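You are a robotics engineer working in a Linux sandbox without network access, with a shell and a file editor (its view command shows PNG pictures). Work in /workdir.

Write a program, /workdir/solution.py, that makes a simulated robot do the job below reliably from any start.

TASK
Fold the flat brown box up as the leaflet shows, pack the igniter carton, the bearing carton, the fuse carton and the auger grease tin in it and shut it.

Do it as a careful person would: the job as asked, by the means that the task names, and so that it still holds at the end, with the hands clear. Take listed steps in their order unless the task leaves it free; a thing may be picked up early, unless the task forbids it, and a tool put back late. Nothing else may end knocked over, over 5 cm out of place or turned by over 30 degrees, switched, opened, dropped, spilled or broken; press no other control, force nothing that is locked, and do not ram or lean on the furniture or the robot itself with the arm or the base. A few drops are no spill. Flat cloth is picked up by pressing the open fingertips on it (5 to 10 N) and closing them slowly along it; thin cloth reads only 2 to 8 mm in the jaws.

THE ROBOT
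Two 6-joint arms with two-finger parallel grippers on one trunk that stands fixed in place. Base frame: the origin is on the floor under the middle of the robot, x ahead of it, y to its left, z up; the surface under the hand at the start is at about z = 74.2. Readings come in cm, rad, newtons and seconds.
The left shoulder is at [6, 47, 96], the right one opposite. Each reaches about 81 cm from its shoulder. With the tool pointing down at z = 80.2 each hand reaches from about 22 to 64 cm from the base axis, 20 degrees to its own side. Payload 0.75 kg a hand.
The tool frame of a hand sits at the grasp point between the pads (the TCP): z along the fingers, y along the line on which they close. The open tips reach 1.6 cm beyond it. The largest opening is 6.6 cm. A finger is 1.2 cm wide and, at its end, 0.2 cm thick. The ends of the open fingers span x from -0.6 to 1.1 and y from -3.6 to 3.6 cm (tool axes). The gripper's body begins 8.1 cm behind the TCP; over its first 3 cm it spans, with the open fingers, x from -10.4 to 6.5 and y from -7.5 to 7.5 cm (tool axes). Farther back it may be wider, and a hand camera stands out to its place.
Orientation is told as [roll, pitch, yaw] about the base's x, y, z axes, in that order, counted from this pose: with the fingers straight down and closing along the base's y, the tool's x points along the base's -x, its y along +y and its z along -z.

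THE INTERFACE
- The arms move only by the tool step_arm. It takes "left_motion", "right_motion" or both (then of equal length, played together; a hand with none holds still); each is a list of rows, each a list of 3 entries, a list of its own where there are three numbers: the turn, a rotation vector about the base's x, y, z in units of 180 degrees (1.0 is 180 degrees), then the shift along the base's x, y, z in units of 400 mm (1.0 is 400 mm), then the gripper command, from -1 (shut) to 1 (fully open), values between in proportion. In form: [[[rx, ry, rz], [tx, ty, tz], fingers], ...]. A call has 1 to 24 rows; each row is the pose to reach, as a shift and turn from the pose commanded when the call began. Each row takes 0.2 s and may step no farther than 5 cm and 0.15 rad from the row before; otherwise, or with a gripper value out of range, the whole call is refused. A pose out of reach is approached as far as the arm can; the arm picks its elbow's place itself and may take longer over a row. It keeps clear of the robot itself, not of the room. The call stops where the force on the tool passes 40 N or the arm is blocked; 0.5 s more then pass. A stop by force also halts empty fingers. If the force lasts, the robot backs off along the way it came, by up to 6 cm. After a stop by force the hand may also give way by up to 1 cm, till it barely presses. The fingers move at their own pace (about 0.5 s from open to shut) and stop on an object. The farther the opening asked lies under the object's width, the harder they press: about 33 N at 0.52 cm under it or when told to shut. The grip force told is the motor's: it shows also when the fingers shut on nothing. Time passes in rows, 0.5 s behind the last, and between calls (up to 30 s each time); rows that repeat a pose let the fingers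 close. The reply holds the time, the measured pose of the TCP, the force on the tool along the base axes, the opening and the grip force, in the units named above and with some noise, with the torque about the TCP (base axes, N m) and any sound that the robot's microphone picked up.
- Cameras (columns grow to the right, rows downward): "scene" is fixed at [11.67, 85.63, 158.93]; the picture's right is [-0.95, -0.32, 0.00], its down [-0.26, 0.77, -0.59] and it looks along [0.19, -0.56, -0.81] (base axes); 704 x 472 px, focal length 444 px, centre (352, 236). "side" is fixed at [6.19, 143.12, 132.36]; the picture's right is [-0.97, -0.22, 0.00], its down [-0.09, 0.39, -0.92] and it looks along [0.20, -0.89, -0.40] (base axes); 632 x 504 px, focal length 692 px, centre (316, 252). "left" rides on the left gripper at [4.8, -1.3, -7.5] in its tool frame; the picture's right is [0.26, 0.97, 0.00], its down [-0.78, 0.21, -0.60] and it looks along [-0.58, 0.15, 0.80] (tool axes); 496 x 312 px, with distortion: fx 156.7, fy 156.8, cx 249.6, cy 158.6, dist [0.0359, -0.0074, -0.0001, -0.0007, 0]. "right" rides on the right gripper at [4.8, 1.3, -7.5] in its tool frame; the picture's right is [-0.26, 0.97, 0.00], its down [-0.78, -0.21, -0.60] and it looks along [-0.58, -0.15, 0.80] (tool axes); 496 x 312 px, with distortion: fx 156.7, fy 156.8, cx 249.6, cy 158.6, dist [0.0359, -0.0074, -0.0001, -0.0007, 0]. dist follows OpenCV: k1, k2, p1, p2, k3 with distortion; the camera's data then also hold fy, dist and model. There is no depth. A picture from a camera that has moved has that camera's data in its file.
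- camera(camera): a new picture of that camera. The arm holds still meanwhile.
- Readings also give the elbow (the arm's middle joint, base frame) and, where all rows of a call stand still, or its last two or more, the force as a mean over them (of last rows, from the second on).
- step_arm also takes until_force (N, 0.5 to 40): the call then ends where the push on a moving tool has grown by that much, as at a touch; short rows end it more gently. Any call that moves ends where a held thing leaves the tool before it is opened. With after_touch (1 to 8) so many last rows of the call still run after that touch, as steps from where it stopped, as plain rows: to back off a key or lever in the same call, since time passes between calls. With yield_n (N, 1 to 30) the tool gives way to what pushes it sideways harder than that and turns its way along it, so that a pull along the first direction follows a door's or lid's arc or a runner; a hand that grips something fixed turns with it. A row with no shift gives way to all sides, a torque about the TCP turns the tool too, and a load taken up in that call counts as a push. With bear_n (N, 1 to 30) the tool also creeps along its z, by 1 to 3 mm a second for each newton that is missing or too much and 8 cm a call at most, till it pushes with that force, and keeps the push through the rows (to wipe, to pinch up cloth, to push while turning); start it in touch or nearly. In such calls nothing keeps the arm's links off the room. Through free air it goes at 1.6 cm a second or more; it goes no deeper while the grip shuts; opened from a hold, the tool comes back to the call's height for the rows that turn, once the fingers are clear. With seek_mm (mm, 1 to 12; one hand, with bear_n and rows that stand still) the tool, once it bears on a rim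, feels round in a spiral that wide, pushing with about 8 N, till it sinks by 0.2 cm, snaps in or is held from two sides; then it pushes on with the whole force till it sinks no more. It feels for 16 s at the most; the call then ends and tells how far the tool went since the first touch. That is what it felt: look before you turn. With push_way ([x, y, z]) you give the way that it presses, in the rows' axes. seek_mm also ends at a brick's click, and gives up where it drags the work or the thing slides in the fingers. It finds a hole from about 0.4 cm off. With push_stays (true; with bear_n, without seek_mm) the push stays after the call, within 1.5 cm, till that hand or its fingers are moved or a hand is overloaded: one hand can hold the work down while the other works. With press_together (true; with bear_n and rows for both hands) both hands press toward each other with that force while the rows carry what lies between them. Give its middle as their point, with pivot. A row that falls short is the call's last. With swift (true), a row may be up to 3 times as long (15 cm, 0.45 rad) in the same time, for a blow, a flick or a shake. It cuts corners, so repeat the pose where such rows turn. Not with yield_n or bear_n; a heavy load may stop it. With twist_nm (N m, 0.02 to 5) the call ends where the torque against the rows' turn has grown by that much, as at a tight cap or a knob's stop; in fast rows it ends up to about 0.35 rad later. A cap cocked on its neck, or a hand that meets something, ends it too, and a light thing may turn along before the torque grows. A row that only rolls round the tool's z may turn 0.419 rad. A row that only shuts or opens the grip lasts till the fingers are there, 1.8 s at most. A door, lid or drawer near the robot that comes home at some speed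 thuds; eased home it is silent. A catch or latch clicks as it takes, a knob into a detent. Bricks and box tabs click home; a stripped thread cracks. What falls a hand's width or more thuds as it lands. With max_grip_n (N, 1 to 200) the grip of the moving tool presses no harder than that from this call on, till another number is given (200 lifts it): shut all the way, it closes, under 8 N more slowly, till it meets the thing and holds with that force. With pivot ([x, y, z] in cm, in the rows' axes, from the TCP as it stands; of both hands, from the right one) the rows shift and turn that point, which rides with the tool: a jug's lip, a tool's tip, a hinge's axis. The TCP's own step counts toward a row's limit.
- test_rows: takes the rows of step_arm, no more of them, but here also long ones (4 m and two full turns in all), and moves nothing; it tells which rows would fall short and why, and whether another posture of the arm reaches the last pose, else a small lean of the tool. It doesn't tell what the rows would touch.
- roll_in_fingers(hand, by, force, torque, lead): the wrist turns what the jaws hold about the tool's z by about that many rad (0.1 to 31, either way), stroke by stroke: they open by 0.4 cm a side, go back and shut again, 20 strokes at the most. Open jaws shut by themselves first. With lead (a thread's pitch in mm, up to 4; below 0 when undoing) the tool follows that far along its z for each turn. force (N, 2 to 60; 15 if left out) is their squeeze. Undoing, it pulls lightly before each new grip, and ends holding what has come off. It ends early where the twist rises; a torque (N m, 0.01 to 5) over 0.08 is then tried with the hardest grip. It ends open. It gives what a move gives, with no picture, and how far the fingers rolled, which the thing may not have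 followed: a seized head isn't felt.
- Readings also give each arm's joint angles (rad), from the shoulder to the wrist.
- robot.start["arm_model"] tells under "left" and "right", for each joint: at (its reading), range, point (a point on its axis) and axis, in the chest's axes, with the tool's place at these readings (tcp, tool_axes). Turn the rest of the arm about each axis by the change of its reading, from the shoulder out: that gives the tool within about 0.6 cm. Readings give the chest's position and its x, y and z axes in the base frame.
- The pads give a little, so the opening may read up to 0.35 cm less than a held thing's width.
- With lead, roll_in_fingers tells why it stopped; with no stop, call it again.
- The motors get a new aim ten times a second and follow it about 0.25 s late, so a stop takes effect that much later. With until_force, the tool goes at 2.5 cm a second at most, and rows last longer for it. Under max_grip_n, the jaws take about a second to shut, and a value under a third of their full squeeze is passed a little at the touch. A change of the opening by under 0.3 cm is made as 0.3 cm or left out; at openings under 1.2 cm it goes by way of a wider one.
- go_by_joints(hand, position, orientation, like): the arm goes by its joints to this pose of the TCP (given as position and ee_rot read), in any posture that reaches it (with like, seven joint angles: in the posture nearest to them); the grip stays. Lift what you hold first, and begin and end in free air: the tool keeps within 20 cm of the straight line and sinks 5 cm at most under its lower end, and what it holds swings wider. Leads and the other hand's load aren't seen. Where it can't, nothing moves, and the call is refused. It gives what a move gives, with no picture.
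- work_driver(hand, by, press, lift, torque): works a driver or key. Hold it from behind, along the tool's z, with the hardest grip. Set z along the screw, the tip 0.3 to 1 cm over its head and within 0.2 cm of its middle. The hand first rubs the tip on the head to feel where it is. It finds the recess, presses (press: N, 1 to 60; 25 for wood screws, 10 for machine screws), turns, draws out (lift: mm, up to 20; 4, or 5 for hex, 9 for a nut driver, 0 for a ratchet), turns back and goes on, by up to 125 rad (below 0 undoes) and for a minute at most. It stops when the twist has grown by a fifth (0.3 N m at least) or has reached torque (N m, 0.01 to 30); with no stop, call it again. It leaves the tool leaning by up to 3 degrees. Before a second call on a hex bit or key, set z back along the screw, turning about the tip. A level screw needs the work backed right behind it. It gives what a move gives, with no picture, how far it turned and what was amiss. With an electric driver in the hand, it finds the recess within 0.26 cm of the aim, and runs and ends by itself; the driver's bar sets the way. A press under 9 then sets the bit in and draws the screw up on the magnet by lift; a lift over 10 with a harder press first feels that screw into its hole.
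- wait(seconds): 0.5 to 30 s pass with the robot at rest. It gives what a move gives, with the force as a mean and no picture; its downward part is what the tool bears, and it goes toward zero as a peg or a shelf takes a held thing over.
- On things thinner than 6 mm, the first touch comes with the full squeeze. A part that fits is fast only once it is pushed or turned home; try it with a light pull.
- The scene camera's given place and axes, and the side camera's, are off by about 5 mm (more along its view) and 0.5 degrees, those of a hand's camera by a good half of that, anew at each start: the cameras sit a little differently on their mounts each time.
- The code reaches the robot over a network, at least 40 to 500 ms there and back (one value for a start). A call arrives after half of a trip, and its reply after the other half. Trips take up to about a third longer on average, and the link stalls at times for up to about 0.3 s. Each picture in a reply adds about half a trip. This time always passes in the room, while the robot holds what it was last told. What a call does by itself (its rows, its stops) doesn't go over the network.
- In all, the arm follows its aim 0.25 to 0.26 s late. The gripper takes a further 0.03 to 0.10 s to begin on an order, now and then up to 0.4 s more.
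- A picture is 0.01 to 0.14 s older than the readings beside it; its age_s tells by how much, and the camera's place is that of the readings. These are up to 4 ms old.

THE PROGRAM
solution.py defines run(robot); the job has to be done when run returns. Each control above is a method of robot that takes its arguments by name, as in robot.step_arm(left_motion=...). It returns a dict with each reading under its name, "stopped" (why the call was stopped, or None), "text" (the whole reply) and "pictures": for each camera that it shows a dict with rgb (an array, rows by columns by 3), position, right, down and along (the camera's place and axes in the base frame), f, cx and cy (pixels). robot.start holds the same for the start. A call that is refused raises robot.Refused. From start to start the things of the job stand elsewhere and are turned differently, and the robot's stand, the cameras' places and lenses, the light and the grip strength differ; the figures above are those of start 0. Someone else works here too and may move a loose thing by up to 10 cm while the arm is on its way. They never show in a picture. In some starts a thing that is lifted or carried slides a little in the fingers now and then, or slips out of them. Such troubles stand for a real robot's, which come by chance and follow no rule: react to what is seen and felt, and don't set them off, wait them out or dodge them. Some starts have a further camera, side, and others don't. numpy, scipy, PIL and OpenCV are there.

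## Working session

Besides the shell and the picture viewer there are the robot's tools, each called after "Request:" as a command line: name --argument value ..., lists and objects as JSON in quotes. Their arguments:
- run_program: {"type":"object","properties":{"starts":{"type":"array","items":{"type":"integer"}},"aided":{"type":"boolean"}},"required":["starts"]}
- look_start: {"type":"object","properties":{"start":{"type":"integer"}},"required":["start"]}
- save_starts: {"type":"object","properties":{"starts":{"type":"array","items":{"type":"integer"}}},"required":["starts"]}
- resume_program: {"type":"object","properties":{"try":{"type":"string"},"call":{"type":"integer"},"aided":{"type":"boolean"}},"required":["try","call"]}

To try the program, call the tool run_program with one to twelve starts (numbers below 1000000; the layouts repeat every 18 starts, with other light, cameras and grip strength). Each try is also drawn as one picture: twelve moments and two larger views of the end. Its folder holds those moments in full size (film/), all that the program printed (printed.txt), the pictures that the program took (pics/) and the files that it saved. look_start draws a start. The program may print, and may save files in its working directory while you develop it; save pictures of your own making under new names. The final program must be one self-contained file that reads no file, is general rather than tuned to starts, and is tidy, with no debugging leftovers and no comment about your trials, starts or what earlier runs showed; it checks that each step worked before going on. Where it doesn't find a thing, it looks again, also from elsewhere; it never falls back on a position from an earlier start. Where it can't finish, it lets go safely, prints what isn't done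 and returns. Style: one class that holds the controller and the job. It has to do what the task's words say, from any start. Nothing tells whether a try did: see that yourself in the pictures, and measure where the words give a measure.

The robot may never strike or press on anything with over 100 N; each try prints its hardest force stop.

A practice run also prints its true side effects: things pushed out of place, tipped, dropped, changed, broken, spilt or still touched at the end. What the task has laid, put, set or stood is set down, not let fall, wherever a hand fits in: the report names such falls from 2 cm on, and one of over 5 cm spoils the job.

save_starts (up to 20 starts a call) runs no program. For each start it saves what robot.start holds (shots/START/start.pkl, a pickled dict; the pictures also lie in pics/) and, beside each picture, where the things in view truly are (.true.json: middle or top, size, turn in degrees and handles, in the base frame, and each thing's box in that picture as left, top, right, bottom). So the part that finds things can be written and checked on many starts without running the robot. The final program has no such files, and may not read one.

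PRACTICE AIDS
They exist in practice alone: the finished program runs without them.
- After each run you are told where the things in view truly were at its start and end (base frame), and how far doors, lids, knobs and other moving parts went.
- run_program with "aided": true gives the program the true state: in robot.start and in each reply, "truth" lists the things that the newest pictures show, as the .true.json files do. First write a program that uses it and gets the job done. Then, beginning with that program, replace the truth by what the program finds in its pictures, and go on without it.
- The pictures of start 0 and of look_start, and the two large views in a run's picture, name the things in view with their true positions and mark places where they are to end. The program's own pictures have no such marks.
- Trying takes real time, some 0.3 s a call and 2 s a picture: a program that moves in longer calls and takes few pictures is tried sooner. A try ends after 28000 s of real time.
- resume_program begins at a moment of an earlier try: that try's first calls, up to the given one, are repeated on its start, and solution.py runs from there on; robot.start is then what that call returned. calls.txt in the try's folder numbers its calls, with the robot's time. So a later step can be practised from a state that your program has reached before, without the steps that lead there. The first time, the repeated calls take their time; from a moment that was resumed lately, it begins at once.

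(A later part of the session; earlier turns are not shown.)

```bash
cd /workdir && cat src/3_goods.py src/4_sides.py
```

```text
class Part:
    # ---------------------------------------------------------------- looking about
    def aloft(self, x, y, height, yaw, lean_y=0, lean_x=0):
        """A waypoint for open fingertips, in the base frame."""
        R = tool(yaw, lean_y, lean_x)
        return SimpleNamespace(p=vec(x, y, TABLE + height) - 1.6 * R[:, 2], R=R, touch=1.6 * Z, grip=OPEN, push=np.zeros(3), q=None)

    def survey(self):
        """Find the blank, the goods and the table's top, and measure the arms' errors."""
        views = [self.new_view(name, picture) for name, picture in self.robot.start['pictures'].items()]
        for left, right in (((33, 24, 25, 0, 0, 5), (33, -18, 25, 0, 0, 5)), ((37, 30, 23, -90, -10), (38, -32, 23, 90)),
                            ((36, 20, 22, 60, -20, 5), (38, -13, 22, 90, 12)), ((30, 22, 22, -40, 10, 10), (33, -4, 21, -30, 30, 5))):
            self.travel(self.aloft(*left), self.aloft(*right))
            views += self.views(*HANDS)
        if not self.find_blank(views):
            raise Trouble('the flat box is not to be seen')
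        self.map_table(views)
        for name in GOODS:
            self.goods[name] = self.find_good(views, name, (42, -15), 36)

    def look(self, *hands, tune=False, glance=False):
        """Fit the box's state to new pictures, taken with the named hands high over it."""
        for u, v, height in ((0, 0, 22), (4, 4, 26), (-4, -2, 24)):
            places = {'left': (self.box[0] + u, self.box[1] + 15 + v, height, 0, -15),
                      'right': (self.box[0] + u - 1, min(self.box[1] - 12 - v, -3), height, 0, 20)}
            raised = 15 < self.angle('back') and self.angle('back') + self.angle('lid') < 150
            if raised:
                places['left'] = (self.box[0] + u, self.box[1] + 32 - v, height + 6, 0, -25)
            if hands:
                self.travel(**{hand: self.aloft(min(places[hand][0], 41), *places[hand][1:]) for hand in hands}, height=22 if raised else 9)
            if self.fit(self.views(*('scene', *HANDS) * glance), tune):
                return
            glance = False
        raise Trouble('the box does not look as it should')

    def calibrate(self):
        """Measure the arms' errors on the flat blank, in postures like those of the work."""
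        views = []
        for left, right in (((33, 26, 12, -90, -30), (33, -8, 12, 90, 28)), ((39, 20, 13, 90, -12), (40, -8, 11, 0, 30, 10)),
                            ((33, 30, 14, 0, -25), (32, -1, 13, -90, 10)), ((35, 20, 12, -60, -50), (34, -6, 12, 20, 50)),
                            ((34, 34, 15, 150, 5, 15), (35, -6, 16, 150, 5, 15))):
            self.travel(self.aloft(*left), self.aloft(*right))
            views += self.views(*HANDS)
        self.fit(views, tune=True)

    # ---------------------------------------------------------------- handling the goods
    def footprint(self, name, pose):
        length, width = GOODS[name][:2]
        corners = [vec(*cs(a)) * length / 2 for a in range(0, 360, 30)] if name == TIN else np.array(
            mirrored([(length / 2, -width / 2), (length / 2, width / 2)]))
        return pose[:2] + corners @ rot(Z, pose[2])[:2, :2].T

    def gap_between(self, a, b):
        def rim(corners):
            return np.vstack([np.linspace(p, q, 5) for p, q in zip(corners, np.roll(corners, 1, 0))])
        return -max(self.inside(a, rim(b)).max(), self.inside(b, rim(a)).max())

    def hand_points(self, way, width):
        """Points on the outside of a hand's fingers, rail and cameras."""
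        points = [(x * (0.6 + 0.32 * s), y * (width / 2 + out * (0.2 + 0.36 * s)), s)
                  for s in (0, 1, 2, 3, 4, 5, 7) for x in (-1, 0, 1) for y in (-1, 1) for out in (0, 1)]
        points += [(x, y, 9.3) for x in (-3, 3) for y in (-7.5, 0, 7.5)]
        points += [(x, y, s) for x, s in ((6.5, 8.5), (-7, 9.7), (-11.5, 11), (-11.5, 15)) for y in (-2.5, 2.5)]
        return way.p + (np.array(points) * (1, 1, -1) + 1.6 * Z) @ way.R.T

    def has_room(self, way, width, name):
        """Whether a hand there is clear of the robot's stand, the leaflet, the box and the other goods."""
        points = self.hand_points(way, width)
        height = points[:, 2] - TABLE
        if np.any((points[:, 0] < 19.5) & (points[:, 0] * 2 < 50 - height) & (height > 3) & (height < 11)):
            return False
        if np.any(self.inside(self.leaflet, points) > 0.33 * height - 1) or height[84:].min() < 3:
            return False
        for other, pose in self.goods.items():
            if other != name and pose is not None and self.inside(self.footprint(other, pose), points[height < 2.5]).max() > -0.35:
                return False
        edges = self.shape(self.box)[0]
        edges = edges[edges[:, 2] > TABLE + 2]
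        return not np.any((np.linalg.norm(edges[:, None, :2] - points[:, :2], axis=2) < 0.6) & (edges[:, None, 2] > points[:, 2] - 0.5))

    def hold_on(self, pose, rise, twist, lean, tilt=0):
        """The hand's pose about a thing that lies at pose, rise over the table."""
        R = rot(Z, pose[2] + twist) @ tool(0, tilt, lean)
        p = vec(*pose[:2], TABLE + rise + 0.55 + 0.6 * abs(cs(lean)[1]) + 0.8 * cs(lean)[0] + abs(tilt) / 40) - 0.8 * R[:, 2]
        return SimpleNamespace(p=p, R=R, touch=1.6 * Z, grip=None, push=np.zeros(3), q=None)

    def holds(self, hand, name, pose, rise, slack, leans=(0, 12, -12, 22, -22, 32, -32, 40, -40), tilt=0):
        """Ways for a hand to hold a thing that lies at pose: twist, lean, tilt and joint angles, the best first."""
        length, width = GOODS[name][:2]
        arm = self.arms[hand]
        for lean in leans:
            found = []
            for twist in range(0, 360, 20 if name == TIN else 90 if length == width else 180):
                way = self.hold_on(pose, rise, twist, lean, tilt)
                if np.hypot(*(way.p - 20 * way.R[:, 2] - arm.points[1])[:2]) > 55.5:
                    continue
                q = self.joints_for(arm, way.p, way.R)
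                if q is not None and abs(q[5]) < 2.8 and q[4] > 0.3 and self.has_room(way, min(OPEN, width + slack), name):
                    found.append((abs(q[5]) + 2 * abs(q[3]), twist, lean, tilt, q))
            yield from (hold[1:] for hold in sorted(found, key=lambda hold: hold[0]))

    def takes(self, hand, name):
        """The holds on a thing where it lies; with the jaws aslant only if there is no other way."""
        pose = self.goods[name]
        for tilts in ((0,), (12, -12), (20, -20)):
            found = [hold for tilt in tilts for hold in self.holds(hand, name, pose, self.rise_at(pose), 2, tilt=tilt)]
            if found:
                return found
        return []

    def plan_transfer(self, hand, name, targets, rise):
        """Holds at the thing and at the first of targets that it can be brought to, or None."""
        takes = self.takes(hand, name)
        leans = list(dict.fromkeys(take[1] for take in takes))
        for target in targets if takes else ():
            for twist, lean, _, q in self.holds(hand, name, target, rise, 0.9, leans):
                take = min((take for take in takes if take[1] == lean), key=lambda take: abs(take[3][5] - q[5]))
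                return SimpleNamespace(hand=hand, take=take[:3], slot=self.in_box(target), place=(rise, twist, lean))

    def in_box(self, pose):
        return np.r_[self.axes[:2, :2].T @ (pose[:2] - self.box[:2]), pose[2] - self.box[2]]

    def in_room(self, slot):
        return self.box[:3] + np.r_[self.axes[:2, :2] @ slot[:2], slot[2]]

    def rise_at(self, pose):
        u, v, _ = self.in_box(pose)
        return CARD if abs(u) < 10 and abs(v) < 9 else 0.

    def search_good(self, name):
        """Look for a thing from one place after another."""
        for x, y, *turned in ((30, -24, 90, -15), (42, -16, 90, -15), (30, -8, 0, 0, -15), (30, -32, 0, 0, -15),
                              (30, 0, 0, 15, -15), (42, -16, -90, 15), (38, -8, 90, 20), (38, -34, 90, -5)):
            self.travel(right=self.aloft(x, y, 24, *turned))
            self.goods[name] = self.find_good(self.views('right'), name, (42, -12), 38)
            if self.goods[name] is not None:
                return
        raise Trouble(f'the {name} is not to be seen')

    def transfer(self, name, choose, height):
        """Pick a thing up and set it down where choose(name) plans to, passing height over the table."""
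        width = GOODS[name][1]
        for _ in range(4):
            if self.goods[name] is None:
                self.search_good(name)
            plan, before = choose(name), self.goods[name]
            hand = plan.hand
            take = self.hold_on(before, 0, *plan.take)
            take.p = take.p - 8.5 * take.R[:, 2]
            self.travel(**{hand: self.raised(take, 0, OPEN)}, height=height, max_grip_n=GOODS_GRIP)
            now = self.goods[name] = self.find_good(self.views(hand), name, before, 17, self.rise_at(before))
            if now is None:
                continue
            turned = 0 if name == TIN else (now[2] - before[2] + 45) % 90 - 45
            if np.linalg.norm(now[:2] - before[:2]) < 1.2 and abs(turned) < 8:
                break
        else:
            raise Trouble(f'the {name} cannot be got hold of')
        take = self.hold_on(np.r_[now[:2], before[2] + turned], self.rise_at(now), *plan.take)
        self.move(**{hand: self.raised(take, 2.6, min(OPEN, width + 2))}, free=[hand])
        self.move(**{hand: take}, step=1.5, free=[hand])
        self.move(**{hand: self.raised(take, 0, 0)}, dwell=7)
        self.goods[name], self.carrying = None, True

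        def place(rise=0., grip=None):
            return self.raised(self.hold_on(self.in_room(plan.slot), *plan.place), rise, grip)

        try:
            if abs(self.arms[hand].width - width) > 0.6:
                raise Trouble(f'the {name} is not between the fingers')
            if plan.place[0]:
                self.approach(lambda: {hand: place()}, gaps=(5.6, 1.2), height=height)
            else:
                self.travel(**{hand: place(1.2)}, height=height)
            self.move(**{hand: place(-0.1)}, step=0.5)
        finally:
            self.carrying = False
        self.move(**{hand: place(0, min(OPEN, width + 0.9))}, dwell=3)
        self.move(**{hand: place(4)}, step=1.5)
        self.move(**{hand: [place(7), place(9, OPEN)]}, free=[hand])
        self.goods[name] = self.find_good(self.views(hand), name, self.in_room(plan.slot), 12, plan.place[0])

    def in_the_way(self, name, pose):
        return self.footprint(name, pose)[:, 1].max() > self.free_line or np.hypot(pose[0] - 6, pose[1] + 47) > 55

    def free_places(self, name, places):
        for gap in (2.4, 1.0):
            for place in places:
                corners = self.footprint(name, place)
                if self.inside(self.table, corners).min() > 0.8 and self.inside(self.leaflet, corners).max() < -3 and all(
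                        self.gap_between(corners, self.footprint(other, pose)) > gap
                        for other, pose in self.goods.items() if other != name and pose is not None):
                    yield place

    def plan_parking(self, name):
        """Plan to set a thing aside; out of the right hand's reach, the left turns it and brings it nearer."""
        yaws = (0, 90) if GOODS[name][0] > GOODS[name][1] else (0,)
        places = [vec(x, y, yaw) for x in range(27, 57) for y in np.arange(-40, -19., 1.) for yaw in yaws]
        places = [p for p in places if not self.in_the_way(name, p + 0.7 * Y)]
        places.sort(key=lambda p: p[0] - (GOODS[name][0] > 10) * 4 * (p[2] == 0) + 0.6 * abs(p[1] + 23))
        plan = self.plan_transfer('right', name, self.free_places(name, places), 0)
        if plan is None and not self.takes('right', name):
            places = [vec(x, y, 55) for x in range(28, 46, 2) for y in range(-4, 10, 2)]
            edges = self.shape(self.box)[0]
            places = [p for p in sorted(places, key=lambda p: p[0] + p[1]) if self.inside(self.footprint(name, p), edges[::3]).max() < -0.7]
            plan = self.plan_transfer('left', name, self.free_places(name, places), 0)
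        if plan is None:
            raise Trouble(f'the {name} cannot be set aside')
        return plan

    def clear_the_table(self):
        """Set aside whatever lies where the box will be folded."""
        for _ in range(10):
            for name in GOODS:
                if self.goods[name] is None:
                    self.search_good(name)
            names = sorted((name for name in GOODS if self.in_the_way(name, self.goods[name])), key=lambda name: self.goods[name][1])
            if not names:
                return
            try:
                self.transfer(names[0], self.plan_parking, 4.5)
            except Trouble:
                self.back_off()
            if self.arms['left'].grip and self.here('left').p[2] < TABLE + 16:
                self.travel(left=self.aloft(33, 24, 20, 0))
        raise Trouble('the table could not be cleared')

    def is_packed(self, name):
        pose = self.goods[name]
        return pose is not None and np.all(np.abs(self.footprint(name, self.in_box(pose))) < (10.1, 9.1))

    def plan_packing(self, name):
        slots = [SLOTS[name] + vec(du, dv, 0) for du in (0, -0.5, 0.5, -1, 1) for dv in (0, -0.5, 0.5)]
        for hand in ('right', 'left'):
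            plan = self.plan_transfer(hand, name, map(self.in_room, slots), CARD)
            if plan is not None:
                return plan
        raise Trouble(f'there is no way to put the {name} in')

    def pack(self):
        for name in GOODS:
            self.attempt(f'packing the {name}', lambda: self.transfer(name, self.plan_packing, 6.8), lambda: self.is_packed(name), 4)

    def back_off(self):
        """Let go and lift both hands clear, each leaning away from the other."""
        steps = (lambda hand: self.here(hand, 0.3 * Z, min(OPEN, self.arms[hand].width + 1.5)),
                 lambda hand: self.here(hand, -6 * self.here(hand).R[:, 2] + 2 * Z + (Y if hand == 'left' else -Y)))
        for step in steps:
            for hand in HANDS:
                with suppress(Trouble):
                    self.move(**{hand: step(hand)}, dwell=3)
class Part:
    # ---------------------------------------------------------------- shifting the box
    def station(self, x, y, clearance, stiff=0.4, box=None):
        """A place near x and y that keeps the box off the leaflet; stiff tells how much it matters to stay as far out as x."""
        points = self.shape(np.r_[0, 0, 0, (self.box if box is None else box)[3:]])[0]
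        points = points[(points[:, 0] > 9) & (points[:, 2] < TABLE + 1)][::3]

        def cost(place):
            crowding = clearance + self.inside(self.leaflet, points @ rot(Z, place[2]).T + place).max()
            return 3 * max(0, crowding) + stiff * max(0, x + 0.1 * abs(place[2]) - place[0]) + np.abs(place - (x, y, 0)) @ (0.3, 0.2, 0.06)

        return min((vec(x + dx, y + dy, yaw) for dx in np.arange(-4, 1.3, 0.25) for dy in range(-4, 5, 2) for yaw in range(-6, 13, 2)), key=cost)

    def reaches(self, hand, way):
        return self.joints_for(self.arms[hand], way.p, way.R) is not None

    def drag(self, place):
        """Slide the flat blank under the fingertips; the right hand joins in where it can reach."""
        def point(v):
            return vec(np.clip(31 - self.box[0] + v * cs(self.box[2])[1], 0, 8), v, CARD)

        def finger(hand, at, push):
            return self.spot(at, tool(0) if hand == 'left' else tool(90, 25), grip=0, push=-push * Z)

        for patience in np.linspace(1, 2.5, 8):
            gap = place - self.box[:3]
            if np.all(np.abs(gap) < patience * vec(0.7, 1.5, 3)):
                return
            both = self.reaches('right', finger('right', point(-12) - Z, 0))
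            points = {'left': point(19), 'right': point(-12)} if both else {'left': point(4)}
            self.approach(lambda: {hand: finger(hand, at, 0) for hand, at in points.items()}, gaps=(3, 0.7), max_grip_n=200)
            gap = place - self.box[:3]
            self.bear(**{hand: finger(hand, at, 11) for hand, at in points.items()})
            points, start = {hand: self.tip(hand) for hand in points}, self.box[:3].copy()
            self.box[:3] += np.r_[1.05 * gap[:2] + 0.3 * unit(gap[:2] + 1e-6), both * (gap[2] + np.clip(gap[2], -2, 2))]
            self.move(**{hand: finger(hand, at, 11) for hand, at in points.items()}, step=2)
            self.move(**{hand: finger(hand, at + 4 * Z, 0) for hand, at in points.items()})
            self.box[:3], self.doubt[:3] = (place if both else np.r_[place[:2], start[2] / 2]), 1 + np.abs(gap) / 5 + (0, 0, 8 * (not both))
            self.look(*HANDS, tune=True)
        raise Trouble('the flat box does not slide into place')

    def carry(self, hand, hold, place):
        """Slide the box to a place by a wall, at the waypoint hold(grip)."""
        for _ in range(3):
            if np.all(np.abs(place - self.box[:3]) < (0.45, 1.2, 2.5)):
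                return
            self.approach(lambda: {hand: hold(4.5)}, gaps=(4, 0), height=7, max_grip_n=200)
            self.move(**{hand: hold(0)}, dwell=3)
            self.box[:3] = place
            self.move(**{hand: hold(0)}, step=2)
            self.move(**{hand: hold(4.5)}, dwell=2)
            self.move(**{hand: self.raised(hold(4.5), 4)})
            self.look(*HANDS)

    def far_wall(self, grip):
        """The left hand's hold on the far side wall, leaning in and away from what stands beyond."""
        return self.spot((9.45, 2, 2.6), tool(90, -22, 16), grip=grip)

    # ---------------------------------------------------------------- the sides
    def break_side(self, end, slant):
        """Lift a flat side: both hands pinch from its edge to the floor, tilt, take a deeper hold in turn and bend it."""
        m = 1 if end == 'far' else -1
        pivots = {'left': vec(m * 9.1, 6, CARD), 'right': vec(m * 9.1, -6, CARD)}
        leans = {'left': ([0], [0]), 'right': ([9, 42], [25, 17 if m > 0 else 25])}

        def pinch(hands, tilt, width=None, rise=0., grip=None):
            push = np.interp(tilt, [9, 24, 42], [19, 14, 12]) * (rise == 0)
            return {hand: self.spot(pivots[hand] + rise * Z, tool(90, np.interp(tilt, *leans[hand]), m * tilt), -m * X,
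                                    width or self.arms[hand].width, grip, -push * Z) for hand in hands}

        def shut(hands, force):
            self.bear(**pinch(hands, slant, OPEN))
            pivots.update({hand: self.tip(hand) for hand in hands})
            self.move(**pinch(hands, slant, 6.0, grip=4.1), max_grip_n=force, dwell=5)

        def let_go(hand, tilt):
            self.move(**pinch([hand], tilt, rise=0.1), dwell=0)
            self.move(**pinch([hand], tilt, OPEN, 0.1, OPEN), dwell=2)

        def check(least):
            if max(self.arms[hand].width for hand in HANDS) < least:
                raise Trouble(f'the {end} side slipped from the fingers')

        if m < 0:
            self.carry('left', self.far_wall, self.stations['near'])
        self.approach(lambda: pinch(HANDS, slant, OPEN, grip=OPEN))
        self.expect(end + ' side', 15, 15)
        shut(HANDS, 9)
        check(5.2)
        self.move(**pinch(HANDS, 5), swing=0.04)
        for hand in sorted(HANDS, key=lambda hand: self.arms[hand].width):
            check(5.0)
            self.move(**pinch([hand], 5, OPEN, grip=OPEN), dwell=2)
            shut([hand], 11 if hand == 'left' else 13)
        for tilt in (9, 24):
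            check(4.3)
            self.move(**pinch(HANDS, tilt), swing=0.05)
            pivots.update({hand: vec(m * (15.0 - self.arms[hand].width - 0.3), pivots[hand][1], self.tip(hand)[2]) for hand in HANDS})
        let_go('left', 24)
        leans['left'] = [0], [-12]
        self.move(**pinch(['left'], 22, OPEN))
        self.move(**pinch(['right'], 42), swing=0.05)
        let_go('right', 42)
        self.move(*([pinch([hand], 0, OPEN, rise)[hand] for rise in (0.3, 8)] for hand in HANDS))
        self.look(*HANDS)

    def sweep_side(self, end):
        """With the floor held down, bend a side far enough over for it to spring back upright."""
        m, name = 1 if end == 'far' else -1, end + ' side'

        def hold():
            return self.spot((0, 5, CARD), tool(-90, -35), grip=0, push=-15 * Z)

        def finger(u, height, push=(0, 0, 0)):
            return self.spot((m * u, -4.5, height), tool(90, 28, m * np.interp(u, [10, 15], [0, 2])), m * X, OPEN, OPEN, push)

        def beside():
            c, s = cs(self.angle(name))
            return finger(11.35 + 4.93 * c, max(0.2, 4.93 * s - 1.8))

        def bend(angle, push=0):
            (c, s), r, drop = cs(angle), np.interp(angle, [80, 120], [4.93, 4.0]), np.interp(angle, [80, 120], [1.6, 0])
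            return finger(10.15 + r * c + 0.15 * s, max(0.2 + 0.05 * push, 0.15 + r * s - 0.15 * c - drop),
                          (-m * push * (s if angle > 90 else 1), 0, push * min(c, 0)))

        self.approach(lambda: {'left': hold(), 'right': beside()}, max_grip_n=200)
        self.bear(left=hold())
        self.move(right=beside(), dwell=2)
        start, top = self.angle(name), 150
        self.expect(name, 70, 25)
        self.move(right=bend(start, 6), step=0.5)
        self.move(right=[bend(angle, 6) for angle in np.linspace(start, top, int(top - start) // 6 + 2)[1:]], step=0.7)
        for _ in range(2):
            u, _, height = self.tip('right')
            short = self.overbend - np.degrees(np.arctan2(height - 0.15, m * u - 10.15))
            if short > 1.5:
                top = min(top + 1.5 * short, 172)
                self.move(right=bend(top, 6), step=0.5)
        self.move(right=self.anchored('right', bend(top, 11)), dwell=0)
        self.call('wait', seconds=8)
        self.move(right=[bend(135), bend(115), finger(13, 7)])
        self.move(left=self.here('left', 3 * Z))
        self.expect(name, 85, 10)
        for ear in (' front ear', ' back ear'):
            self.expect(end + ear, -10, 12)
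        self.look(*HANDS)
        if self.angle(name) > 65:
            self.overbend += np.clip((87.5 - self.angle(name)) / 0.7, -8, 8)

    def fold_side(self, end):
        name, slants = end + ' side', [-3, -1.5, -4.5, -2, -3.5, -2.5]

        def step():
            self.sweep_side(end) if self.angle(name) > 17 else self.break_side(end, slants.pop())

        self.attempt(f'folding the {name}', step, lambda: self.angle(name) > 83, len(slants))
```

```bash
cd /workdir && cat src/5_front.py src/6_lid.py
```

```text
class Part:
    # ---------------------------------------------------------------- the ears and the front wall
    def hold_floor(self, hand, v, R, push=15):
        def hold():
            return {hand: self.spot((0, v, CARD), R, grip=0, push=-push * Z)}

        self.approach(hold, gaps=(3, 0.7), height=7, max_grip_n=200)
        self.bear(**hold())

    def bend_ear(self, name):
        """Walk an ear round with the outer finger, then squeeze it toward its side wall with the inner one."""
        m, e = 1 if 'far' in name else -1, 1 if 'back' in name else -1
        hand, top = ('left', 163) if e > 0 else ('right', 158)

        def finger(angle, which, width=None, gap=0., height=0.8, push=0, reach=4.3):
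            c, s = cs(angle)
            out, tilt = vec(m * c, e * s, 0), np.interp(angle, [0, 40], [10, 0])
            point = vec(m * 10.2, e * 9.35, height + tilt / 9) + reach * vec(-m * s, e * c, 0) + (0.55 * abs(s) + 0.15 + gap) * out
            if width is None:
                width = 10.3 - m * point[0] + np.interp(angle, [45, 70, 100, 140], [0.3, 1.4, 1.4, 0])
            return self.spot(point, tool(-90 * e, -24 * e, m * tilt), which * m * X, width, width, -push * out)

        start, before = np.clip(self.angle(name), -40, -8), self.box[:3].copy()
        self.approach(lambda: {hand: finger(start, 1, 6, 1.6)}, gaps=(4.5, 0), height=7)
        self.expect(name, 60, 40)
        self.move(**{hand: [finger(angle, 1, np.interp(angle, [30, 80], [6, 4]), push=4) for angle in np.linspace(start, 100, 10)]
                     + [finger(70, 1, 3), finger(50, 1, 3, 0.5), finger(40, 1, 3, 2, reach=6.6)]}, step=1.5)
        self.move(**{hand: [finger(40, -1, 3, 2, reach=6.6), finger(40, -1, 3, 0.6)]
                     + [finger(angle, -1, push=3) for angle in np.linspace(50, 125, 7)]}, step=1.5)
        self.move(**{hand: [finger(angle, -1) for angle in np.linspace(133, top, 4)]}, step=1.5, dwell=5)
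        reached = m * self.tip(hand)[0] > 7.5
        self.move(**{hand: [finger(angle, -1) for angle in (150, 135, 120, 100)]
                     + [finger(80, -1, 5.6, 1, height) for height in (0.8, 7)]}, step=1.5)
        self.expect(name, 83, 30)
        self.look(hand)
        if not reached or np.any(np.abs(self.box[:3] - before) > (1, 1, 4)):
            self.expect(name, min(self.angle(name), 50), 20)
            raise Trouble(f'the box gave way to the {name}')

    def fold_ears(self, which, y):
        names = [f'{end} {which} ear' for end in ('far', 'near')]
        holder = ('left', 4, tool(-90, -32)) if which == 'front' else ('right', -2, tool(0, 25))

        def bend_both():
            self.carry(*(('left', self.far_wall) if which == 'front' else ('right', self.front_wall)), self.station(35.7, y, 1.5, 2))
            self.hold_floor(*holder)
            for name in names:
                if self.angle(name) < 60:
                    self.bend_ear(name)
                    if self.angle(name) > 60:
                        self.expect(name, 85, 0)
            self.move(**{holder[0]: self.here(holder[0], 7 * Z)}, free=holder[:1])

        self.attempt(f'folding the {which} ears', bend_both, lambda: min(map(self.angle, names)) > 60, 4)

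    def front_slope(self):
        return self.angle('front') + (self.angle('rim') + self.angle('inner')) / 2

    def lift_front(self):
        """Tilt the blank by a side wall, get a finger under the front panels and bend them up."""
        def wall(grip, tilt=0, push=0):
            return self.spot((10.35, -1, 2.8 + 36.4 * np.tan(np.radians(tilt))), tool(90, -25 - tilt), grip=grip, push=-push * Z)

        def finger(angle, push=0, gap=0):
            (c, s), lean = cs(angle), np.interp(angle, [12, 60], [35, 20])
            point = (5.5, -9.15 - 10.4 * c + 2 * cs(lean + 3)[1] - gap, 0.15 + 10.4 * s - 2 * cs(lean + 3)[0])
            return self.spot(point, tool(0, lean), -Y, 5, 5, push * vec(0, s, c))

        self.approach(lambda: {'left': wall(3.5), 'right': finger(10, gap=3.5)}, gaps=(4, 0))
        self.move(wall(0), max_grip_n=25, dwell=4)
        self.move(wall(0, 3.5))
        self.move(right=finger(10), step=1)
        self.move(wall(0, 0, 12))
        self.move(right=[finger(angle, 4) for angle in np.linspace(10, 75, 10)[1:]], step=2)
        self.move(right=[finger(angle) for angle in (60, 45, 30)] + [finger(25, gap=4)], step=2)
        self.move(wall(3), dwell=3)
        self.move(self.here('left', 5 * Z))
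        for name, angle, doubt in (('front', 30, 12), ('rim', 0, 3), ('inner', 0, 4)):
            self.expect(name, angle, doubt)
        self.look(*HANDS)

    def roll_front(self):
        """Push the front wall upright, and with one finger behind it roll its inner wall over with the other."""
        fresh = self.angle('rim') + self.angle('inner') < 50

        def low(angle, gap=0):
            c, s = cs(angle)
            return self.spot((0, -9.45 - 10 * c - gap, 10 * s - 1.65), tool(0, 28), Y, 1.5, 1.5, (0, 4 * (gap == 0), 0))

        def roll(angle, grip=None):
            (c, s), (c2, s2) = cs(angle), cs(min(0.7 * angle, 90))
            lean = min(28 if fresh else 10, np.interp(angle, [90, 115, 135, 160], [28, 24, 13, 0]))
            r = np.interp(angle, [90, 125, 160, 180], [3.6, 4.1, 4.1, 3.8])
            v, height = -9.15 + 0.68 * s2 + r * s - 0.15 * c, 5.05 + 0.68 * c2 + r * c + 0.15 * s
            width = np.interp(angle, [0, 40, 70], [1.5, 0.8, 0.1]) + (v + 9.3) / cs(lean)[0]
            push = np.interp(angle, [0, 30, 110, 140, 170, 180], [3, 5, 7, 10, 10, 4]) * (vec(0, c, -s) if angle < 90 else -Z)
            return self.spot((0, v, height), tool(0, lean), Y, width, width if grip is None else grip, push)

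        def behind(v, height, width=OPEN):
            return self.spot((0, v, height), tool(0, 10), -Y, width, width, (0, 5 * (v > -10), 0))

        if fresh:
            self.approach(lambda: {'right': low(self.front_slope(), 3)}, gaps=(4, 0), height=11)
            self.move(right=[low(angle) for angle in np.linspace(self.front_slope(), 85, 6)] + [roll(0)], step=1.5)
            self.move(right=[roll(angle) for angle in range(10, 91, 10)], step=1)
        else:
            self.approach(lambda: {'right': behind(-15, 2.8)}, gaps=(5, 0), height=11)
            self.move(right=[behind(-11.3, 2.8), behind(-9.5, 4.3), behind(-9.5, 4.3, 4.7)], step=1)
        for name, angle, doubt in (('front', 60, 20), ('rim', 50, 20), ('inner', 65, 25)):
            self.expect(name, angle, doubt)
        for first, last in ((100, 130), (140, 150), (160, 160), (170, 170), (180, 180)):
            self.move(right=[roll(angle) for angle in range(first, last + 1, 10)], step=1)

    def click_tabs(self):
        """Squeeze the double wall shut, then stroke down it with a light grip, so that its tabs drop into their slots."""
        def jaws(height, grip=None, push=0):
            return self.spot((0, -8.8, height), tool(0), grip=grip, push=-push * Z)

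        def finger(height, push=0):
            return self.spot((0, -8.45, height), tool(-60), grip=0, push=-push * Z)

        if self.arms['right'].grip > 3:
            self.approach(lambda: {'right': jaws(1.6, 4)}, gaps=(5, 0), height=8)
        for squeeze in (8, 6, 11):
            self.move(right=self.here('right', grip=0), max_grip_n=200, dwell=3)
            if self.arms['right'].width > 1.5:
                raise Trouble('the inner wall is caught')
            self.move(right=self.here('right'), max_grip_n=squeeze, dwell=2)
            self.move(right=changed(self.here('right', (0.4 - self.tip('right')[2]) * Z), push=-10 * Z), step=0.3, dwell=3)
            self.move(right=self.here('right', 0.3 * Z, 2.6), dwell=2)
            if self.clicks > 1:
                return
            self.move(right=jaws(6.8), max_grip_n=200, free=['right'])
            self.move(right=finger(6.5), free=['right'])
            self.bear(right=finger(5.3, 20))
            self.move(right=finger(6.8))
            if self.clicks > 1:
                return
            self.move(right=[jaws(6.8, 4), jaws(1.6)], free=['right'])

    def close_front(self):
        self.hold_floor('left', 4, tool(90, -32), 18)
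        if self.angle('front') < 83:
            self.roll_front()
        self.click_tabs()
        for name, angle in (('front', 90), ('rim', 80), ('inner', 100)):
            self.expect(name, angle, 4 if self.clicks > 1 else 20)
        self.back_off()
        self.look(*HANDS)

    def fold_front(self):
        self.attempt('lifting the front wall', self.lift_front, lambda: self.front_slope() > 20)
        self.attempt('rolling the front wall over', self.close_front, lambda: self.angle('front') > 83 and self.clicks > 0, 4)
        for name, angle in (('front', 90), ('rim', 82), ('inner', 98), ('far side', 90), ('near side', 90),
                            ('far front ear', 90), ('near front ear', 90)):
            self.expect(name, angle, 0)

    def front_wall(self, grip, height=2.5, tilt=0, push=0):
        """The right hand's hold on the finished front wall, by which it may tip the box toward itself."""
        c, s = cs(tilt)
        return self.spot((0, -9.3 + 0.5 * c - height * s, 0.5 * s + height * c), tool(0, 1 + tilt), grip=grip, push=-push * Z)
class Part:
    # ---------------------------------------------------------------- the back wall and the lid
    def lid_frame(self, back=None, lid=None):
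        """The middle of the lid's hinge, the way along the lid and the way out of its inner face."""
        if back is None:
            back, lid = self.angle('back'), self.angle('lid')
        return vec(0, 9.15, CARD / 2) + 4.94 * vec(0, *cs(back)), vec(0, *cs(back + lid)), vec(0, *cs(back + lid + 90))

    def raise_lid(self):
        """Tip the box by its front wall, get a finger under the lid's end and swing lid and back wall up."""
        def finger(back, lid, gap=0, drop=2.5):
            hinge, along, _ = self.lid_frame(back, lid)
            lean = np.interp(back + lid, [10, 60, 120], [35, 25, 15])
            c, s = cs(lean + 3)
            return self.spot(hinge + 21.3 * along + vec(0, gap - drop * s, -drop * c), tool(0, -lean), Y, OPEN, OPEN)

        start = max(4, self.angle('back') + 0.8 * self.angle('lid'))
        if start < 10:
            self.approach(lambda: {'right': self.front_wall(3, 1), 'left': finger(4, 4, 5)}, gaps=(5.5, 2, 0), height=7, max_grip_n=200)
            self.move(right=self.front_wall(0, 1), dwell=3)
            self.move(right=[self.front_wall(0, 1, tilt, 6) for tilt in (10, 16)], dwell=3)
            self.move(left=finger(4, 4), step=1)
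            self.move(right=self.front_wall(0, 1, 0, 6))
            self.move(right=self.front_wall(3, 1), dwell=2)
            self.move(right=self.front_wall(3, 7))
            for name in ('back', 'lid', 'flap'):
                self.expect(name, 3, 5)
        else:
            self.approach(lambda: {'left': finger(start, 0, 4)}, gaps=(4, 0), height=22)
        self.hold_floor('right', -2, tool(0, 25))
        self.move(left=[finger(angle / 1.64, angle / 2.05) for angle in np.linspace(start, 107, 12)], step=2, dwell=8)
        self.move(left=[finger(*angles) for angles in ((85, 15), (70, 12), (55, 10), (42, 8))]
                  + [finger(42, 8, 2), finger(42, 8, 2, -4)], step=2)
        self.move(right=self.here('right', 7 * Z), free=['right'])
        for name, angle, doubt in (('back', 35, 12), ('lid', 8, 10), ('flap', 0, 5)):
            self.expect(name, angle, doubt)
        self.look(*HANDS)

    def bend_wing(self, end):
        """Take a wing loosely between the jaws and turn it over its crease."""
        m, name = 1 if end == 'far' else -1, end + ' wing'

        def jaws(angle, grip=None, back=0):
            (hinge, along, inward), (c, s) = self.lid_frame(), cs(angle)
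            across = m * c * X + s * inward
            slant = cs(np.interp(angle, [0, 60], [13, 22]))
            pointing = -slant[0] * along - slant[1] * across
            return self.grasp(hinge + m * 9.67 * X + 13 * along + 1.9 * across - back * pointing, pointing, m * s * X - c * inward, grip)

        start = self.angle(name)
        self.approach(lambda: {'left': jaws(start, OPEN, 6)}, gaps=(0,), height=22)
        self.expect(name, 40, 30)
        self.move(left=jaws(start, OPEN), free=['left'])
        self.move(left=jaws(start, 0.45), dwell=3)
        self.move(left=[jaws(angle) for angle in np.linspace(start, 118, 9)[1:]], dwell=6)
        self.move(left=[jaws(angle) for angle in np.linspace(118, 65, 6)[1:]])
        self.move(left=jaws(65, 3), dwell=2)
        self.move(left=jaws(65, 3, 10), free=['left'])
        self.expect(name, 58, 15)
        self.watch_lid()

    def press_wing(self, end):
        """Push a wing over with one finger and squeeze it flat on the lid, so that it springs back square."""
        m, name = 1 if end == 'far' else -1, end + ' wing'

        def jaws(out, height, width, roll=0, back=0):
            (hinge, along, inward), (c, s) = self.lid_frame(), cs(roll)
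            closing = c * inward + m * s * X
            point = hinge + (13.3 + back) * along + m * (9.67 + out + 1.15 * c) * X + (height - 1.15 * s) * inward
            return self.grasp(point - width / 2 * closing, -along, -closing, width)

        path = [(-0.9, 2.8, 4.6, 0), (-1.1, 2.9, 4.4, 28), (-2.3, 2.1, 2.5, 12), (-3, 1, 1.15, 0), (-3.1, 0.15, 0, 0)]
        self.approach(lambda: {'left': jaws(3, 2.55, 4.6, 0, 9)}, gaps=(0,), height=22)
        self.expect(name, 75, 25)
        self.move(left=jaws(3, 2.55, 4.6), free=['left'])
        for place in path:
            self.move(left=jaws(*place), step=0.5, dwell=1 if place[2] else 8)
        self.move(left=[jaws(*place) for place in path[-2::-1]] + [jaws(1.5, 2.8, 4.6)], step=1)
        self.move(left=jaws(1.5, 2.8, 4.6, 0, 9), free=['left'])
        self.expect(name, 92, 15)
        self.watch_lid()

    def bend_flap(self):
        """Pinch the lid's flap and turn it over its crease, with the lid giving way a little."""
        def jaws(angle, grip=None, back=0):
            share = np.interp(angle, [50, 113], [1, 0.6])
            (hinge, along, inward), (c, s) = self.lid_frame(share * self.angle('back'), share * self.angle('lid')), cs(angle)
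            across = c * along + s * inward
            return self.grasp(hinge + 17.31 * along + (1.7 + back) * across, -across, s * along - c * inward, grip)

        self.hold_box(vec(35, 2, -13))
        start = self.angle('flap')
        self.approach(lambda: {'left': jaws(start, OPEN, 6)}, gaps=(0,), height=24)
        self.expect('flap', 40, 30)
        self.move(left=jaws(start, OPEN), free=['left'])
        self.move(left=jaws(start, 0), dwell=3)
        self.move(left=[jaws(angle) for angle in np.linspace(start, 113, 10)[1:]], dwell=6)
        self.move(left=[jaws(angle) for angle in np.linspace(113, 65, 6)[1:]])
        self.move(left=jaws(65, 3), dwell=2)
        self.move(left=jaws(65, 3, 6), free=['left'])
        self.expect('flap', 56, 15)
        self.watch_lid()

    def watch_lid(self):
        for name in ('back', 'lid'):
            self.expect(name, self.angle(name), 6)
        self.look('left')

    def hold_box(self, place):
        """Have the box stand at a place, held down by the right hand."""
        if not self.arms['right'].push.any() or np.any(np.abs(place - self.box[:3]) > (1.5, 3, 5)):
            self.carry('right', self.front_wall, place)
            self.hold_floor('right', 3, tool(0, 20), 21)

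    def fold_wing(self, end, place):
        name = end + ' wing'

        def step():
            self.hold_box(place)
            self.press_wing(end) if self.angle(name) > 45 else self.bend_wing(end)

        self.attempt(f'folding the {name}', step, lambda: self.angle(name) > 87, 6)

    def lid_up(self):
        self.attempt('raising the back wall', self.raise_lid, lambda: self.angle('back') > 22)

    def wings(self):
        self.fold_wing('far', vec(37.5, 2, 11))
        self.fold_wing('near', vec(35, 2, -13))
        self.attempt('bending the flap', self.bend_flap, lambda: self.angle('flap') > 42)
        self.carry('right', self.front_wall, vec(34, -5, -3))

    # ---------------------------------------------------------------- shutting
    def shut_lid(self):
        """The left hand swings the lid over and then backs the box up; the right tucks the flap in and presses the lid home."""
        def rim(push=0, v=-8.55, height=5.25):
            return self.spot((0, v, height), tool(0, 42), grip=0, push=-push * Z)

        def pusher(back, lid, gap=0, push=0, shift=0):
            hinge, along, inward = self.lid_frame(back, lid)
            point = hinge + np.interp(back + lid, [90, 140], [14, 8]) * along - (0.6 + gap) * inward + shift * Y
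            return self.waypoint(point, tool(-90, -np.interp(back + lid, [45, 120], [55, 50])), 0, push * inward)

        def backing(gap, height):
            return self.waypoint((0, 9.9 + gap, height), tool(-90, -30), OPEN)

        def corner(lid, flap, slack=0, back=0, push=0):
            (hinge, along, inward), (c, s) = self.lid_frame(90, lid), cs(flap)
            on_lid = hinge + 14.71 * along - 0.15 * inward
            on_flap = hinge + 17.31 * along + 2.85 * (c * along + s * inward) + 0.15 * (s * along - c * inward)
            closing = unit(on_lid - on_flap)
            on_flap, pointing = on_flap - slack * closing, np.cross(closing, X)
            return self.grasp((on_lid + on_flap) / 2 - back * pointing, pointing, closing, np.linalg.norm(on_lid - on_flap), push * inward)

        back, lid = self.angle('back'), self.angle('lid')
        self.approach(lambda: {'right': rim(), 'left': pusher(back, lid, 1, shift=8)}, gaps=(2, 0.5), height=22, max_grip_n=200)
        self.bear(right=rim(15))
        for name, angle, doubt in (('back', 60, 25), ('lid', 30, 25)):
            self.expect(name, angle, doubt)
        path = [(back, lid)] + [p for p in ((35, 10), (50, 12), (70, 12), (88, 14), (90, 25), (90, 32), (90, 42), (90, 52)) if sum(p) > back + lid]
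        self.move(left=[pusher(*angles) for angles in path], step=2)
        self.move(right=[rim(), rim(0, -14.5, 8), rim(0, -17.5, 12)], free=['right'])
        self.move(left=[pusher(90, angle, push=2) for angle in (60, 66)], step=1)
        for name, angle, doubt in (('back', 88, 4), ('lid', 66, 8)):
            self.expect(name, angle, doubt)
        self.look()
        self.move(right=[corner(66, 55, 1.5, 7), corner(66, 55, 1.5, 3)], free=['right'])
        self.move(right=corner(70, 55, 1.3), step=1)
        self.move(left=[pusher(90, 66, 2), backing(2.5, 8), backing(1.5, 3)], free=['left'])
        self.move(left=backing(-0.1, 3), step=0.5)
        self.move(right=[corner(70, flap) for flap in (55, 70, 85, 97, 110)], step=0.6)
        self.move(right=corner(79, 110), step=0.5)
        self.move(right=[corner(79.5, 85), corner(80, 55, 1), corner(86, 55, 1.3)], step=0.6)
        self.move(right=corner(92, 55, 1.3, push=8), step=0.5, dwell=4)
        self.move(self.here('left', vec(0, 4, 8)), self.here('right', vec(0, -2, 8)), step=1, free=HANDS)
        for name, angle, doubt in (('back', 85, 12), ('lid', 85, 20), ('flap', 85, 15)):
            self.expect(name, angle, doubt)
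        self.call('wait', seconds=5)
        self.look(*HANDS)

    def is_shut(self):
        return self.angle('back') > 80 and self.angle('back') + self.angle('lid') > 174
```

```bash
cd /workdir && cat tx.py; for s in 7 3 0 14; do echo == $s; grep -n "sweep_side\|wait" runs/071_start$s/texts.txt | cut -c1-260 | sed 's/FW=[^ ]* //; s/x=[^ ]* y=[^ ]* //' | awk '{print}' | python3 -c "
import sys,re
for l in sys.stdin:
    n=l.split(':')[1].split()[0]
    m=re.search(r\"'right': \((\[.*?\]), (\[.*?\])\",l)
    t=l.split('}')[-1]
    t=' '.join(x for x in t.split() if re.match('(fS|nS|fFE|nFE|nBE|fBE)=',x))
    if int(n)<230: print(n,l.split()[1][:4],m[1],m[2],t)
"; done
```

```text
import sys,glob,re
d=sorted(glob.glob(f'/workdir/runs/{sys.argv[1]}*'))[-1]; a,b=int(sys.argv[2]),int(sys.argv[3]); hands=sys.argv[4] if len(sys.argv)>4 else 'lr'
last=None
for l in open(d+'/texts.txt'):
    m=re.match(r"(\d+) (\S+) (\S+) (\{.*\}) ?(.*)",l)
    if not m or not a<=int(m[1])<=b or m[2]=='camera': continue
    H=eval(m[4]); T=dict(x.split('=') for x in m[5].split()); ch=' '.join(f'{k}={v}' for k,v in T.items() if not last or last.get(k)!=v); last=T
    print(m[1],m[3][:9],*[h[0].upper()+' %.1f %.1f %.1f'%tuple(v[0])+' F%d,%d,%d'%tuple(v[1])+' w%.2f'%v[2] for h,v in H.items() if h[0] in hands],ch)
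== 7
135 wait [7.2, -4.4, 2.4] [-0.0, -2.0, 12.0] fS=146 fFE=-27.9 fBE=-27.9
202 wait [-6.8, -4.3, 1.8] [-2.0, 4.0, 10.0] fS=86.6 fFE=-13 fBE=-13 nS=156 nFE=-62.9 nBE=-62.8
== 3
161 wait [6.8, -4.5, 2.2] [1.0, -4.0, 13.0] fS=147 fFE=-27.9 fBE=-27.9
228 wait [-6.9, -4.5, 1.9] [-1.0, 6.0, 10.0] fS=87.1 fFE=-12.8 fBE=-12.9 nS=152 nFE=-47.8 nBE=-47.7
== 0
161 wait [7.2, -4.3, 2.4] [0.0, -2.0, 12.0] fS=145 fFE=-23.9 fBE=-23.8
228 wait [-7.2, -4.4, 2.3] [-1.0, 4.0, 5.0] fS=85.7 fFE=-10.6 fBE=-10.6 nS=145 nFE=-27 nBE=-26.9
== 14
124 wait [7.3, -4.3, 2.5] [-1.0, -1.0, 11.0] fS=145 fFE=-24.5 fBE=-24.4
205 wait [-7.0, -4.3, 2.2] [-3.0, 5.0, 5.0] fS=85.5 fFE=-5.7 fBE=-10.3 nS=147 nFE=-33.9 nBE=-33.9
```

```bash
cd /workdir && for a in "7 128 143" "7 195 212" "3 221 236" "0 221 236" "14 198 213"; do set -- $a; echo == $a; python3 tx.py 071_start$1 $2 $3 r; done; grep -n "nS\|nBE" runs/071_start7/log.txt | cut -c1-200 | head -20
```

```text
== 7 128 143
128 play R 16.1 -4.3 1.0 F-4,-3,2 w6.58 x=33.3 y=8.2 fS=21.2
129 play R 16.0 -4.5 0.5 F3,0,6 w6.56 
130 play R 14.6 -4.1 1.1 F11,6,-1 w6.60 x=33.2 fS=27.8
131 play R 7.2 -4.5 2.9 F4,-3,10 w6.60 fS=138 fFE=-7 fBE=-7
132 play R 7.2 -4.5 2.5 F4,0,16 w6.60 fS=143 fFE=-18.4 fBE=-18.4
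133 play R 7.1 -4.4 2.3 F3,-3,15 w6.60 fS=146 fFE=-25.9 fBE=-25.9
134 play R 7.2 -4.4 2.4 F-1,-3,12 w6.60 fFE=-27.9 fBE=-27.9
135 step R 7.2 -4.4 2.4 F0,-2,12 w6.60 
136 play R 13.0 -4.4 7.3 F-5,-5,2 w6.58 fS=86.7 fFE=-13 fBE=-13
137 play R 13.1 -4.4 7.2 F-4,-4,0 w6.58 x=33 y=8.5
138 play R -0.9 -12.1 21.8 F3,5,0 w6.58 
143 play R -0.9 -12.3 21.9 F2,3,0 w6.58 
== 7 195 212
195 play R -15.6 -4.4 1.0 F-2,-3,3 w6.60 x=41 y=4.9 yaw=7.24 fS=86.6 fFE=-13 fBE=-13 nS=24.6
196 play R -15.6 -4.4 1.0 F-1,-3,2 w6.60 yaw=7.74
197 play R -15.7 -4.3 0.6 F0,-1,7 w6.60 
198 play R -14.6 -4.4 0.7 F-10,-8,4 w6.60 nS=25.3
199 play R -7.3 -4.4 2.3 F-12,-11,12 w6.60 x=41.2 y=5.1 yaw=8.02 nS=144 nFE=-18.1 nBE=-18.1
200 play R -7.0 -4.4 2.2 F-13,-14,14 w6.60 nS=148 nFE=-29.8 nBE=-29.7
201 play R -6.9 -4.3 2.0 F-4,1,18 w6.60 nS=152 nFE=-44.5 nBE=-44.5
202 step R -6.8 -4.3 1.8 F-2,4,10 w6.60 nS=156 nFE=-62.9 nBE=-62.8
203 play R -13.0 -4.4 6.6 F3,4,-2 w6.60 nS=92.5 nFE=-33.8 nBE=-33.8
204 play R -12.9 -4.4 6.7 F3,4,-2 w6.60 x=40.9 y=5.3
205 play R -2.4 -11.7 22.0 F0,0,-2 w6.60 
210 play R -2.4 -12.0 22.3 F0,1,-2 w6.60 
== 3 221 236
221 play R -15.8 -4.3 1.0 F-2,-3,2 w6.60 x=39.4 y=4.5 yaw=-1.07 fS=87.1 fFE=-12.8 fBE=-12.9 nS=25
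222 play R -15.8 -4.3 1.0 F-1,-2,1 w6.60 
223 play R -15.8 -4.3 0.5 F-4,-5,6 w6.58 
224 play R -14.5 -4.3 0.7 F-8,-5,3 w6.60 nS=26.7
225 play R -7.4 -4.5 2.4 F-11,-9,12 w6.60 y=4.6 nS=142 nFE=-13.7 nBE=-13.6
226 play R -7.0 -4.5 2.0 F-12,-12,16 w6.60 x=39.5 nS=147 nFE=-28.3 nBE=-28.3
227 play R -6.9 -4.4 2.0 F-3,4,16 w6.60 nS=149 nFE=-35.9 nBE=-35.9
228 step R -6.9 -4.5 1.9 F-1,6,10 w6.60 nS=152 nFE=-47.8 nBE=-47.7
229 play R -12.9 -4.6 7.0 F2,4,-3 w6.60 nS=89.8 nFE=-24.1 nBE=-24.1
230 play R -13.0 -4.7 6.9 F3,4,-2 w6.60 x=39.3 y=4.9
231 play R -0.8 -12.0 22.3 F-1,0,-1 w6.60 
236 play R -0.7 -12.3 22.6 F0,1,-1 w6.60 
== 0 221 236
221 play R -15.7 -4.4 1.0 F-2,-3,2 w6.59 x=40.1 y=5.2 yaw=-1.07 fS=85.7 fFE=-10.6 fBE=-10.6 nS=25.1
222 play R -15.7 -4.4 1.0 F0,-2,0 w6.59 
223 play R -15.7 -4.3 0.7 F-3,-4,4 w6.59 
224 play R -14.6 -4.4 0.7 F-10,-7,4 w6.59 nS=25.4
225 play R -7.3 -4.4 2.5 F-12,-9,12 w6.59 x=40.2 y=5.3 nS=142 nFE=-15 nBE=-15
226 play R -7.1 -4.4 2.2 F-14,-13,18 w6.59 y=5.4 nS=148 nFE=-31.4 nBE=-31.4
227 play R -7.1 -4.3 2.3 F0,5,6 w6.59 nFE=-36.9 nBE=-36.9
228 step R -7.2 -4.4 2.3 F-1,4,5 w6.59 nS=145 nFE=-27 nBE=-26.9
229 play R -13.0 -4.5 6.9 F3,4,-2 w6.59 nS=84.7 nFE=-15.6 nBE=-15.6
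230 play R -13.0 -4.5 6.9 F2,4,-2 w6.59 x=40.1 y=5.6 nS=84.6
231 play R -0.8 -12.1 21.9 F1,1,-3 w6.59 
236 play R -0.8 -12.4 22.1 F1,0,-2 w6.59 
== 14 198 213
198 play R -16.0 -4.4 0.9 F-2,-3,2 w6.59 x=39.2 y=5 yaw=4.79 fS=85.5 fFE=-7.9 fBE=-10.3 nS=19.5
199 play R -15.9 -4.4 1.0 F-2,-3,1 w6.59 
200 play R -15.8 -4.4 0.5 F-3,-6,6 w6.53 
201 play R -14.9 -4.4 0.6 F-11,-9,4 w6.59 nS=19.2
202 play R -7.3 -4.3 2.6 F-9,-7,10 w6.59 x=39.4 y=5.2 yaw=5.07 fFE=-6.1 nS=141 nFE=-12.4 nBE=-12.4
203 play R -6.9 -4.3 2.2 F-13,-14,19 w6.59 fFE=-5.7 nS=148 nFE=-31.7 nBE=-31.6
204 play R -7.0 -4.2 2.1 F-1,6,6 w6.59 nS=149 nFE=-40.1 nBE=-40.1
205 step R -7.0 -4.3 2.2 F-3,5,5 w6.59 nS=147 nFE=-33.9 nBE=-33.9
206 play R -13.0 -4.4 6.7 F3,5,-1 w6.59 nS=86.8 nFE=-17.3 nBE=-17.3
207 play R -13.0 -4.4 6.7 F4,4,-1 w6.59 x=39.2 y=5.3 nS=86.7
208 play R -2.1 -11.9 21.9 F1,2,-1 w6.59 fFE=-7.5
213 play R -2.1 -12.2 22.2 F1,2,-1 w6.59 
10:#188 break_side 40.5 5.1 7.3 e[-0.5  0.1  0. ] q=0.88 nS=26
11:#209 sweep_side 40.5 5.4 7.7 e[-0.4  0.1 -0.3] q=0.91 nS=93 nFE=-35 nBE=-0(-34)
17:#278 lift_front 35.4 7.5 1.2 e[-0.4  0.1  0.1] q=0.98 FW=30 nS=90
25:TROUBLE 351 stopped in row 3 (left hand): the force on the tool passed its limit at 49 N (the readings ['bend_both:1107', 'bend_ear:1082', 'approach:350', 'move:272', 'play:65'] x=35.6 yaw=1.07 FW=
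29:TROUBLE 386 stopped in row 3 (left hand): the force on the tool passed its limit at 43 N (the readings ['bend_both:1107', 'bend_ear:1082', 'approach:350', 'move:272', 'play:65'] x=36.3 FW=89.5 WT=8
31:#416 bend_ear 37.0 -0.5 5.2 e[-0.5  0.2  0.1] q=0.91 nBE=83~30(-79)
32:TROUBLE 416 the box gave way to the near back ear ['bend_both:1107'] x=37.5 yaw=5.07 FW=89.5 WT=80.3 IW=98.8 fS=90.2 fFE=89.6 fBE=86.1 nS=91.4 nFE=89.6 nBE=-78.9
33:#425 recover 36.8 -0.7 4.8 e[-0.4  0.1 -0.3] q=0.95 nBE=50~20(-79)
35:#460 bend_ear 37.3 -0.1 5.4 e[-0.6  0.1 -0.4] q=0.92 nBE=83~30(-82)
36:TROUBLE 460 the box gave way to the near back ear ['bend_both:1107'] x=37.9 yaw=5.86 FW=89.5 WT=80.2 IW=98.8 fS=90.2 fFE=89.6 fBE=86 nS=91.6 nFE=89.6 nBE=-82.4
37:#469 recover 37.2 -0.1 5.2 e[-0.4  0.2  0.1] q=0.96 nBE=50~20(-82)
39:x=37.6 yaw=5.07 FW=89.5 WT=80.2 IW=98.8 fS=90.2 fFE=89.6 fBE=86 nS=91.6 nFE=89.6 nBE=-82.3
```

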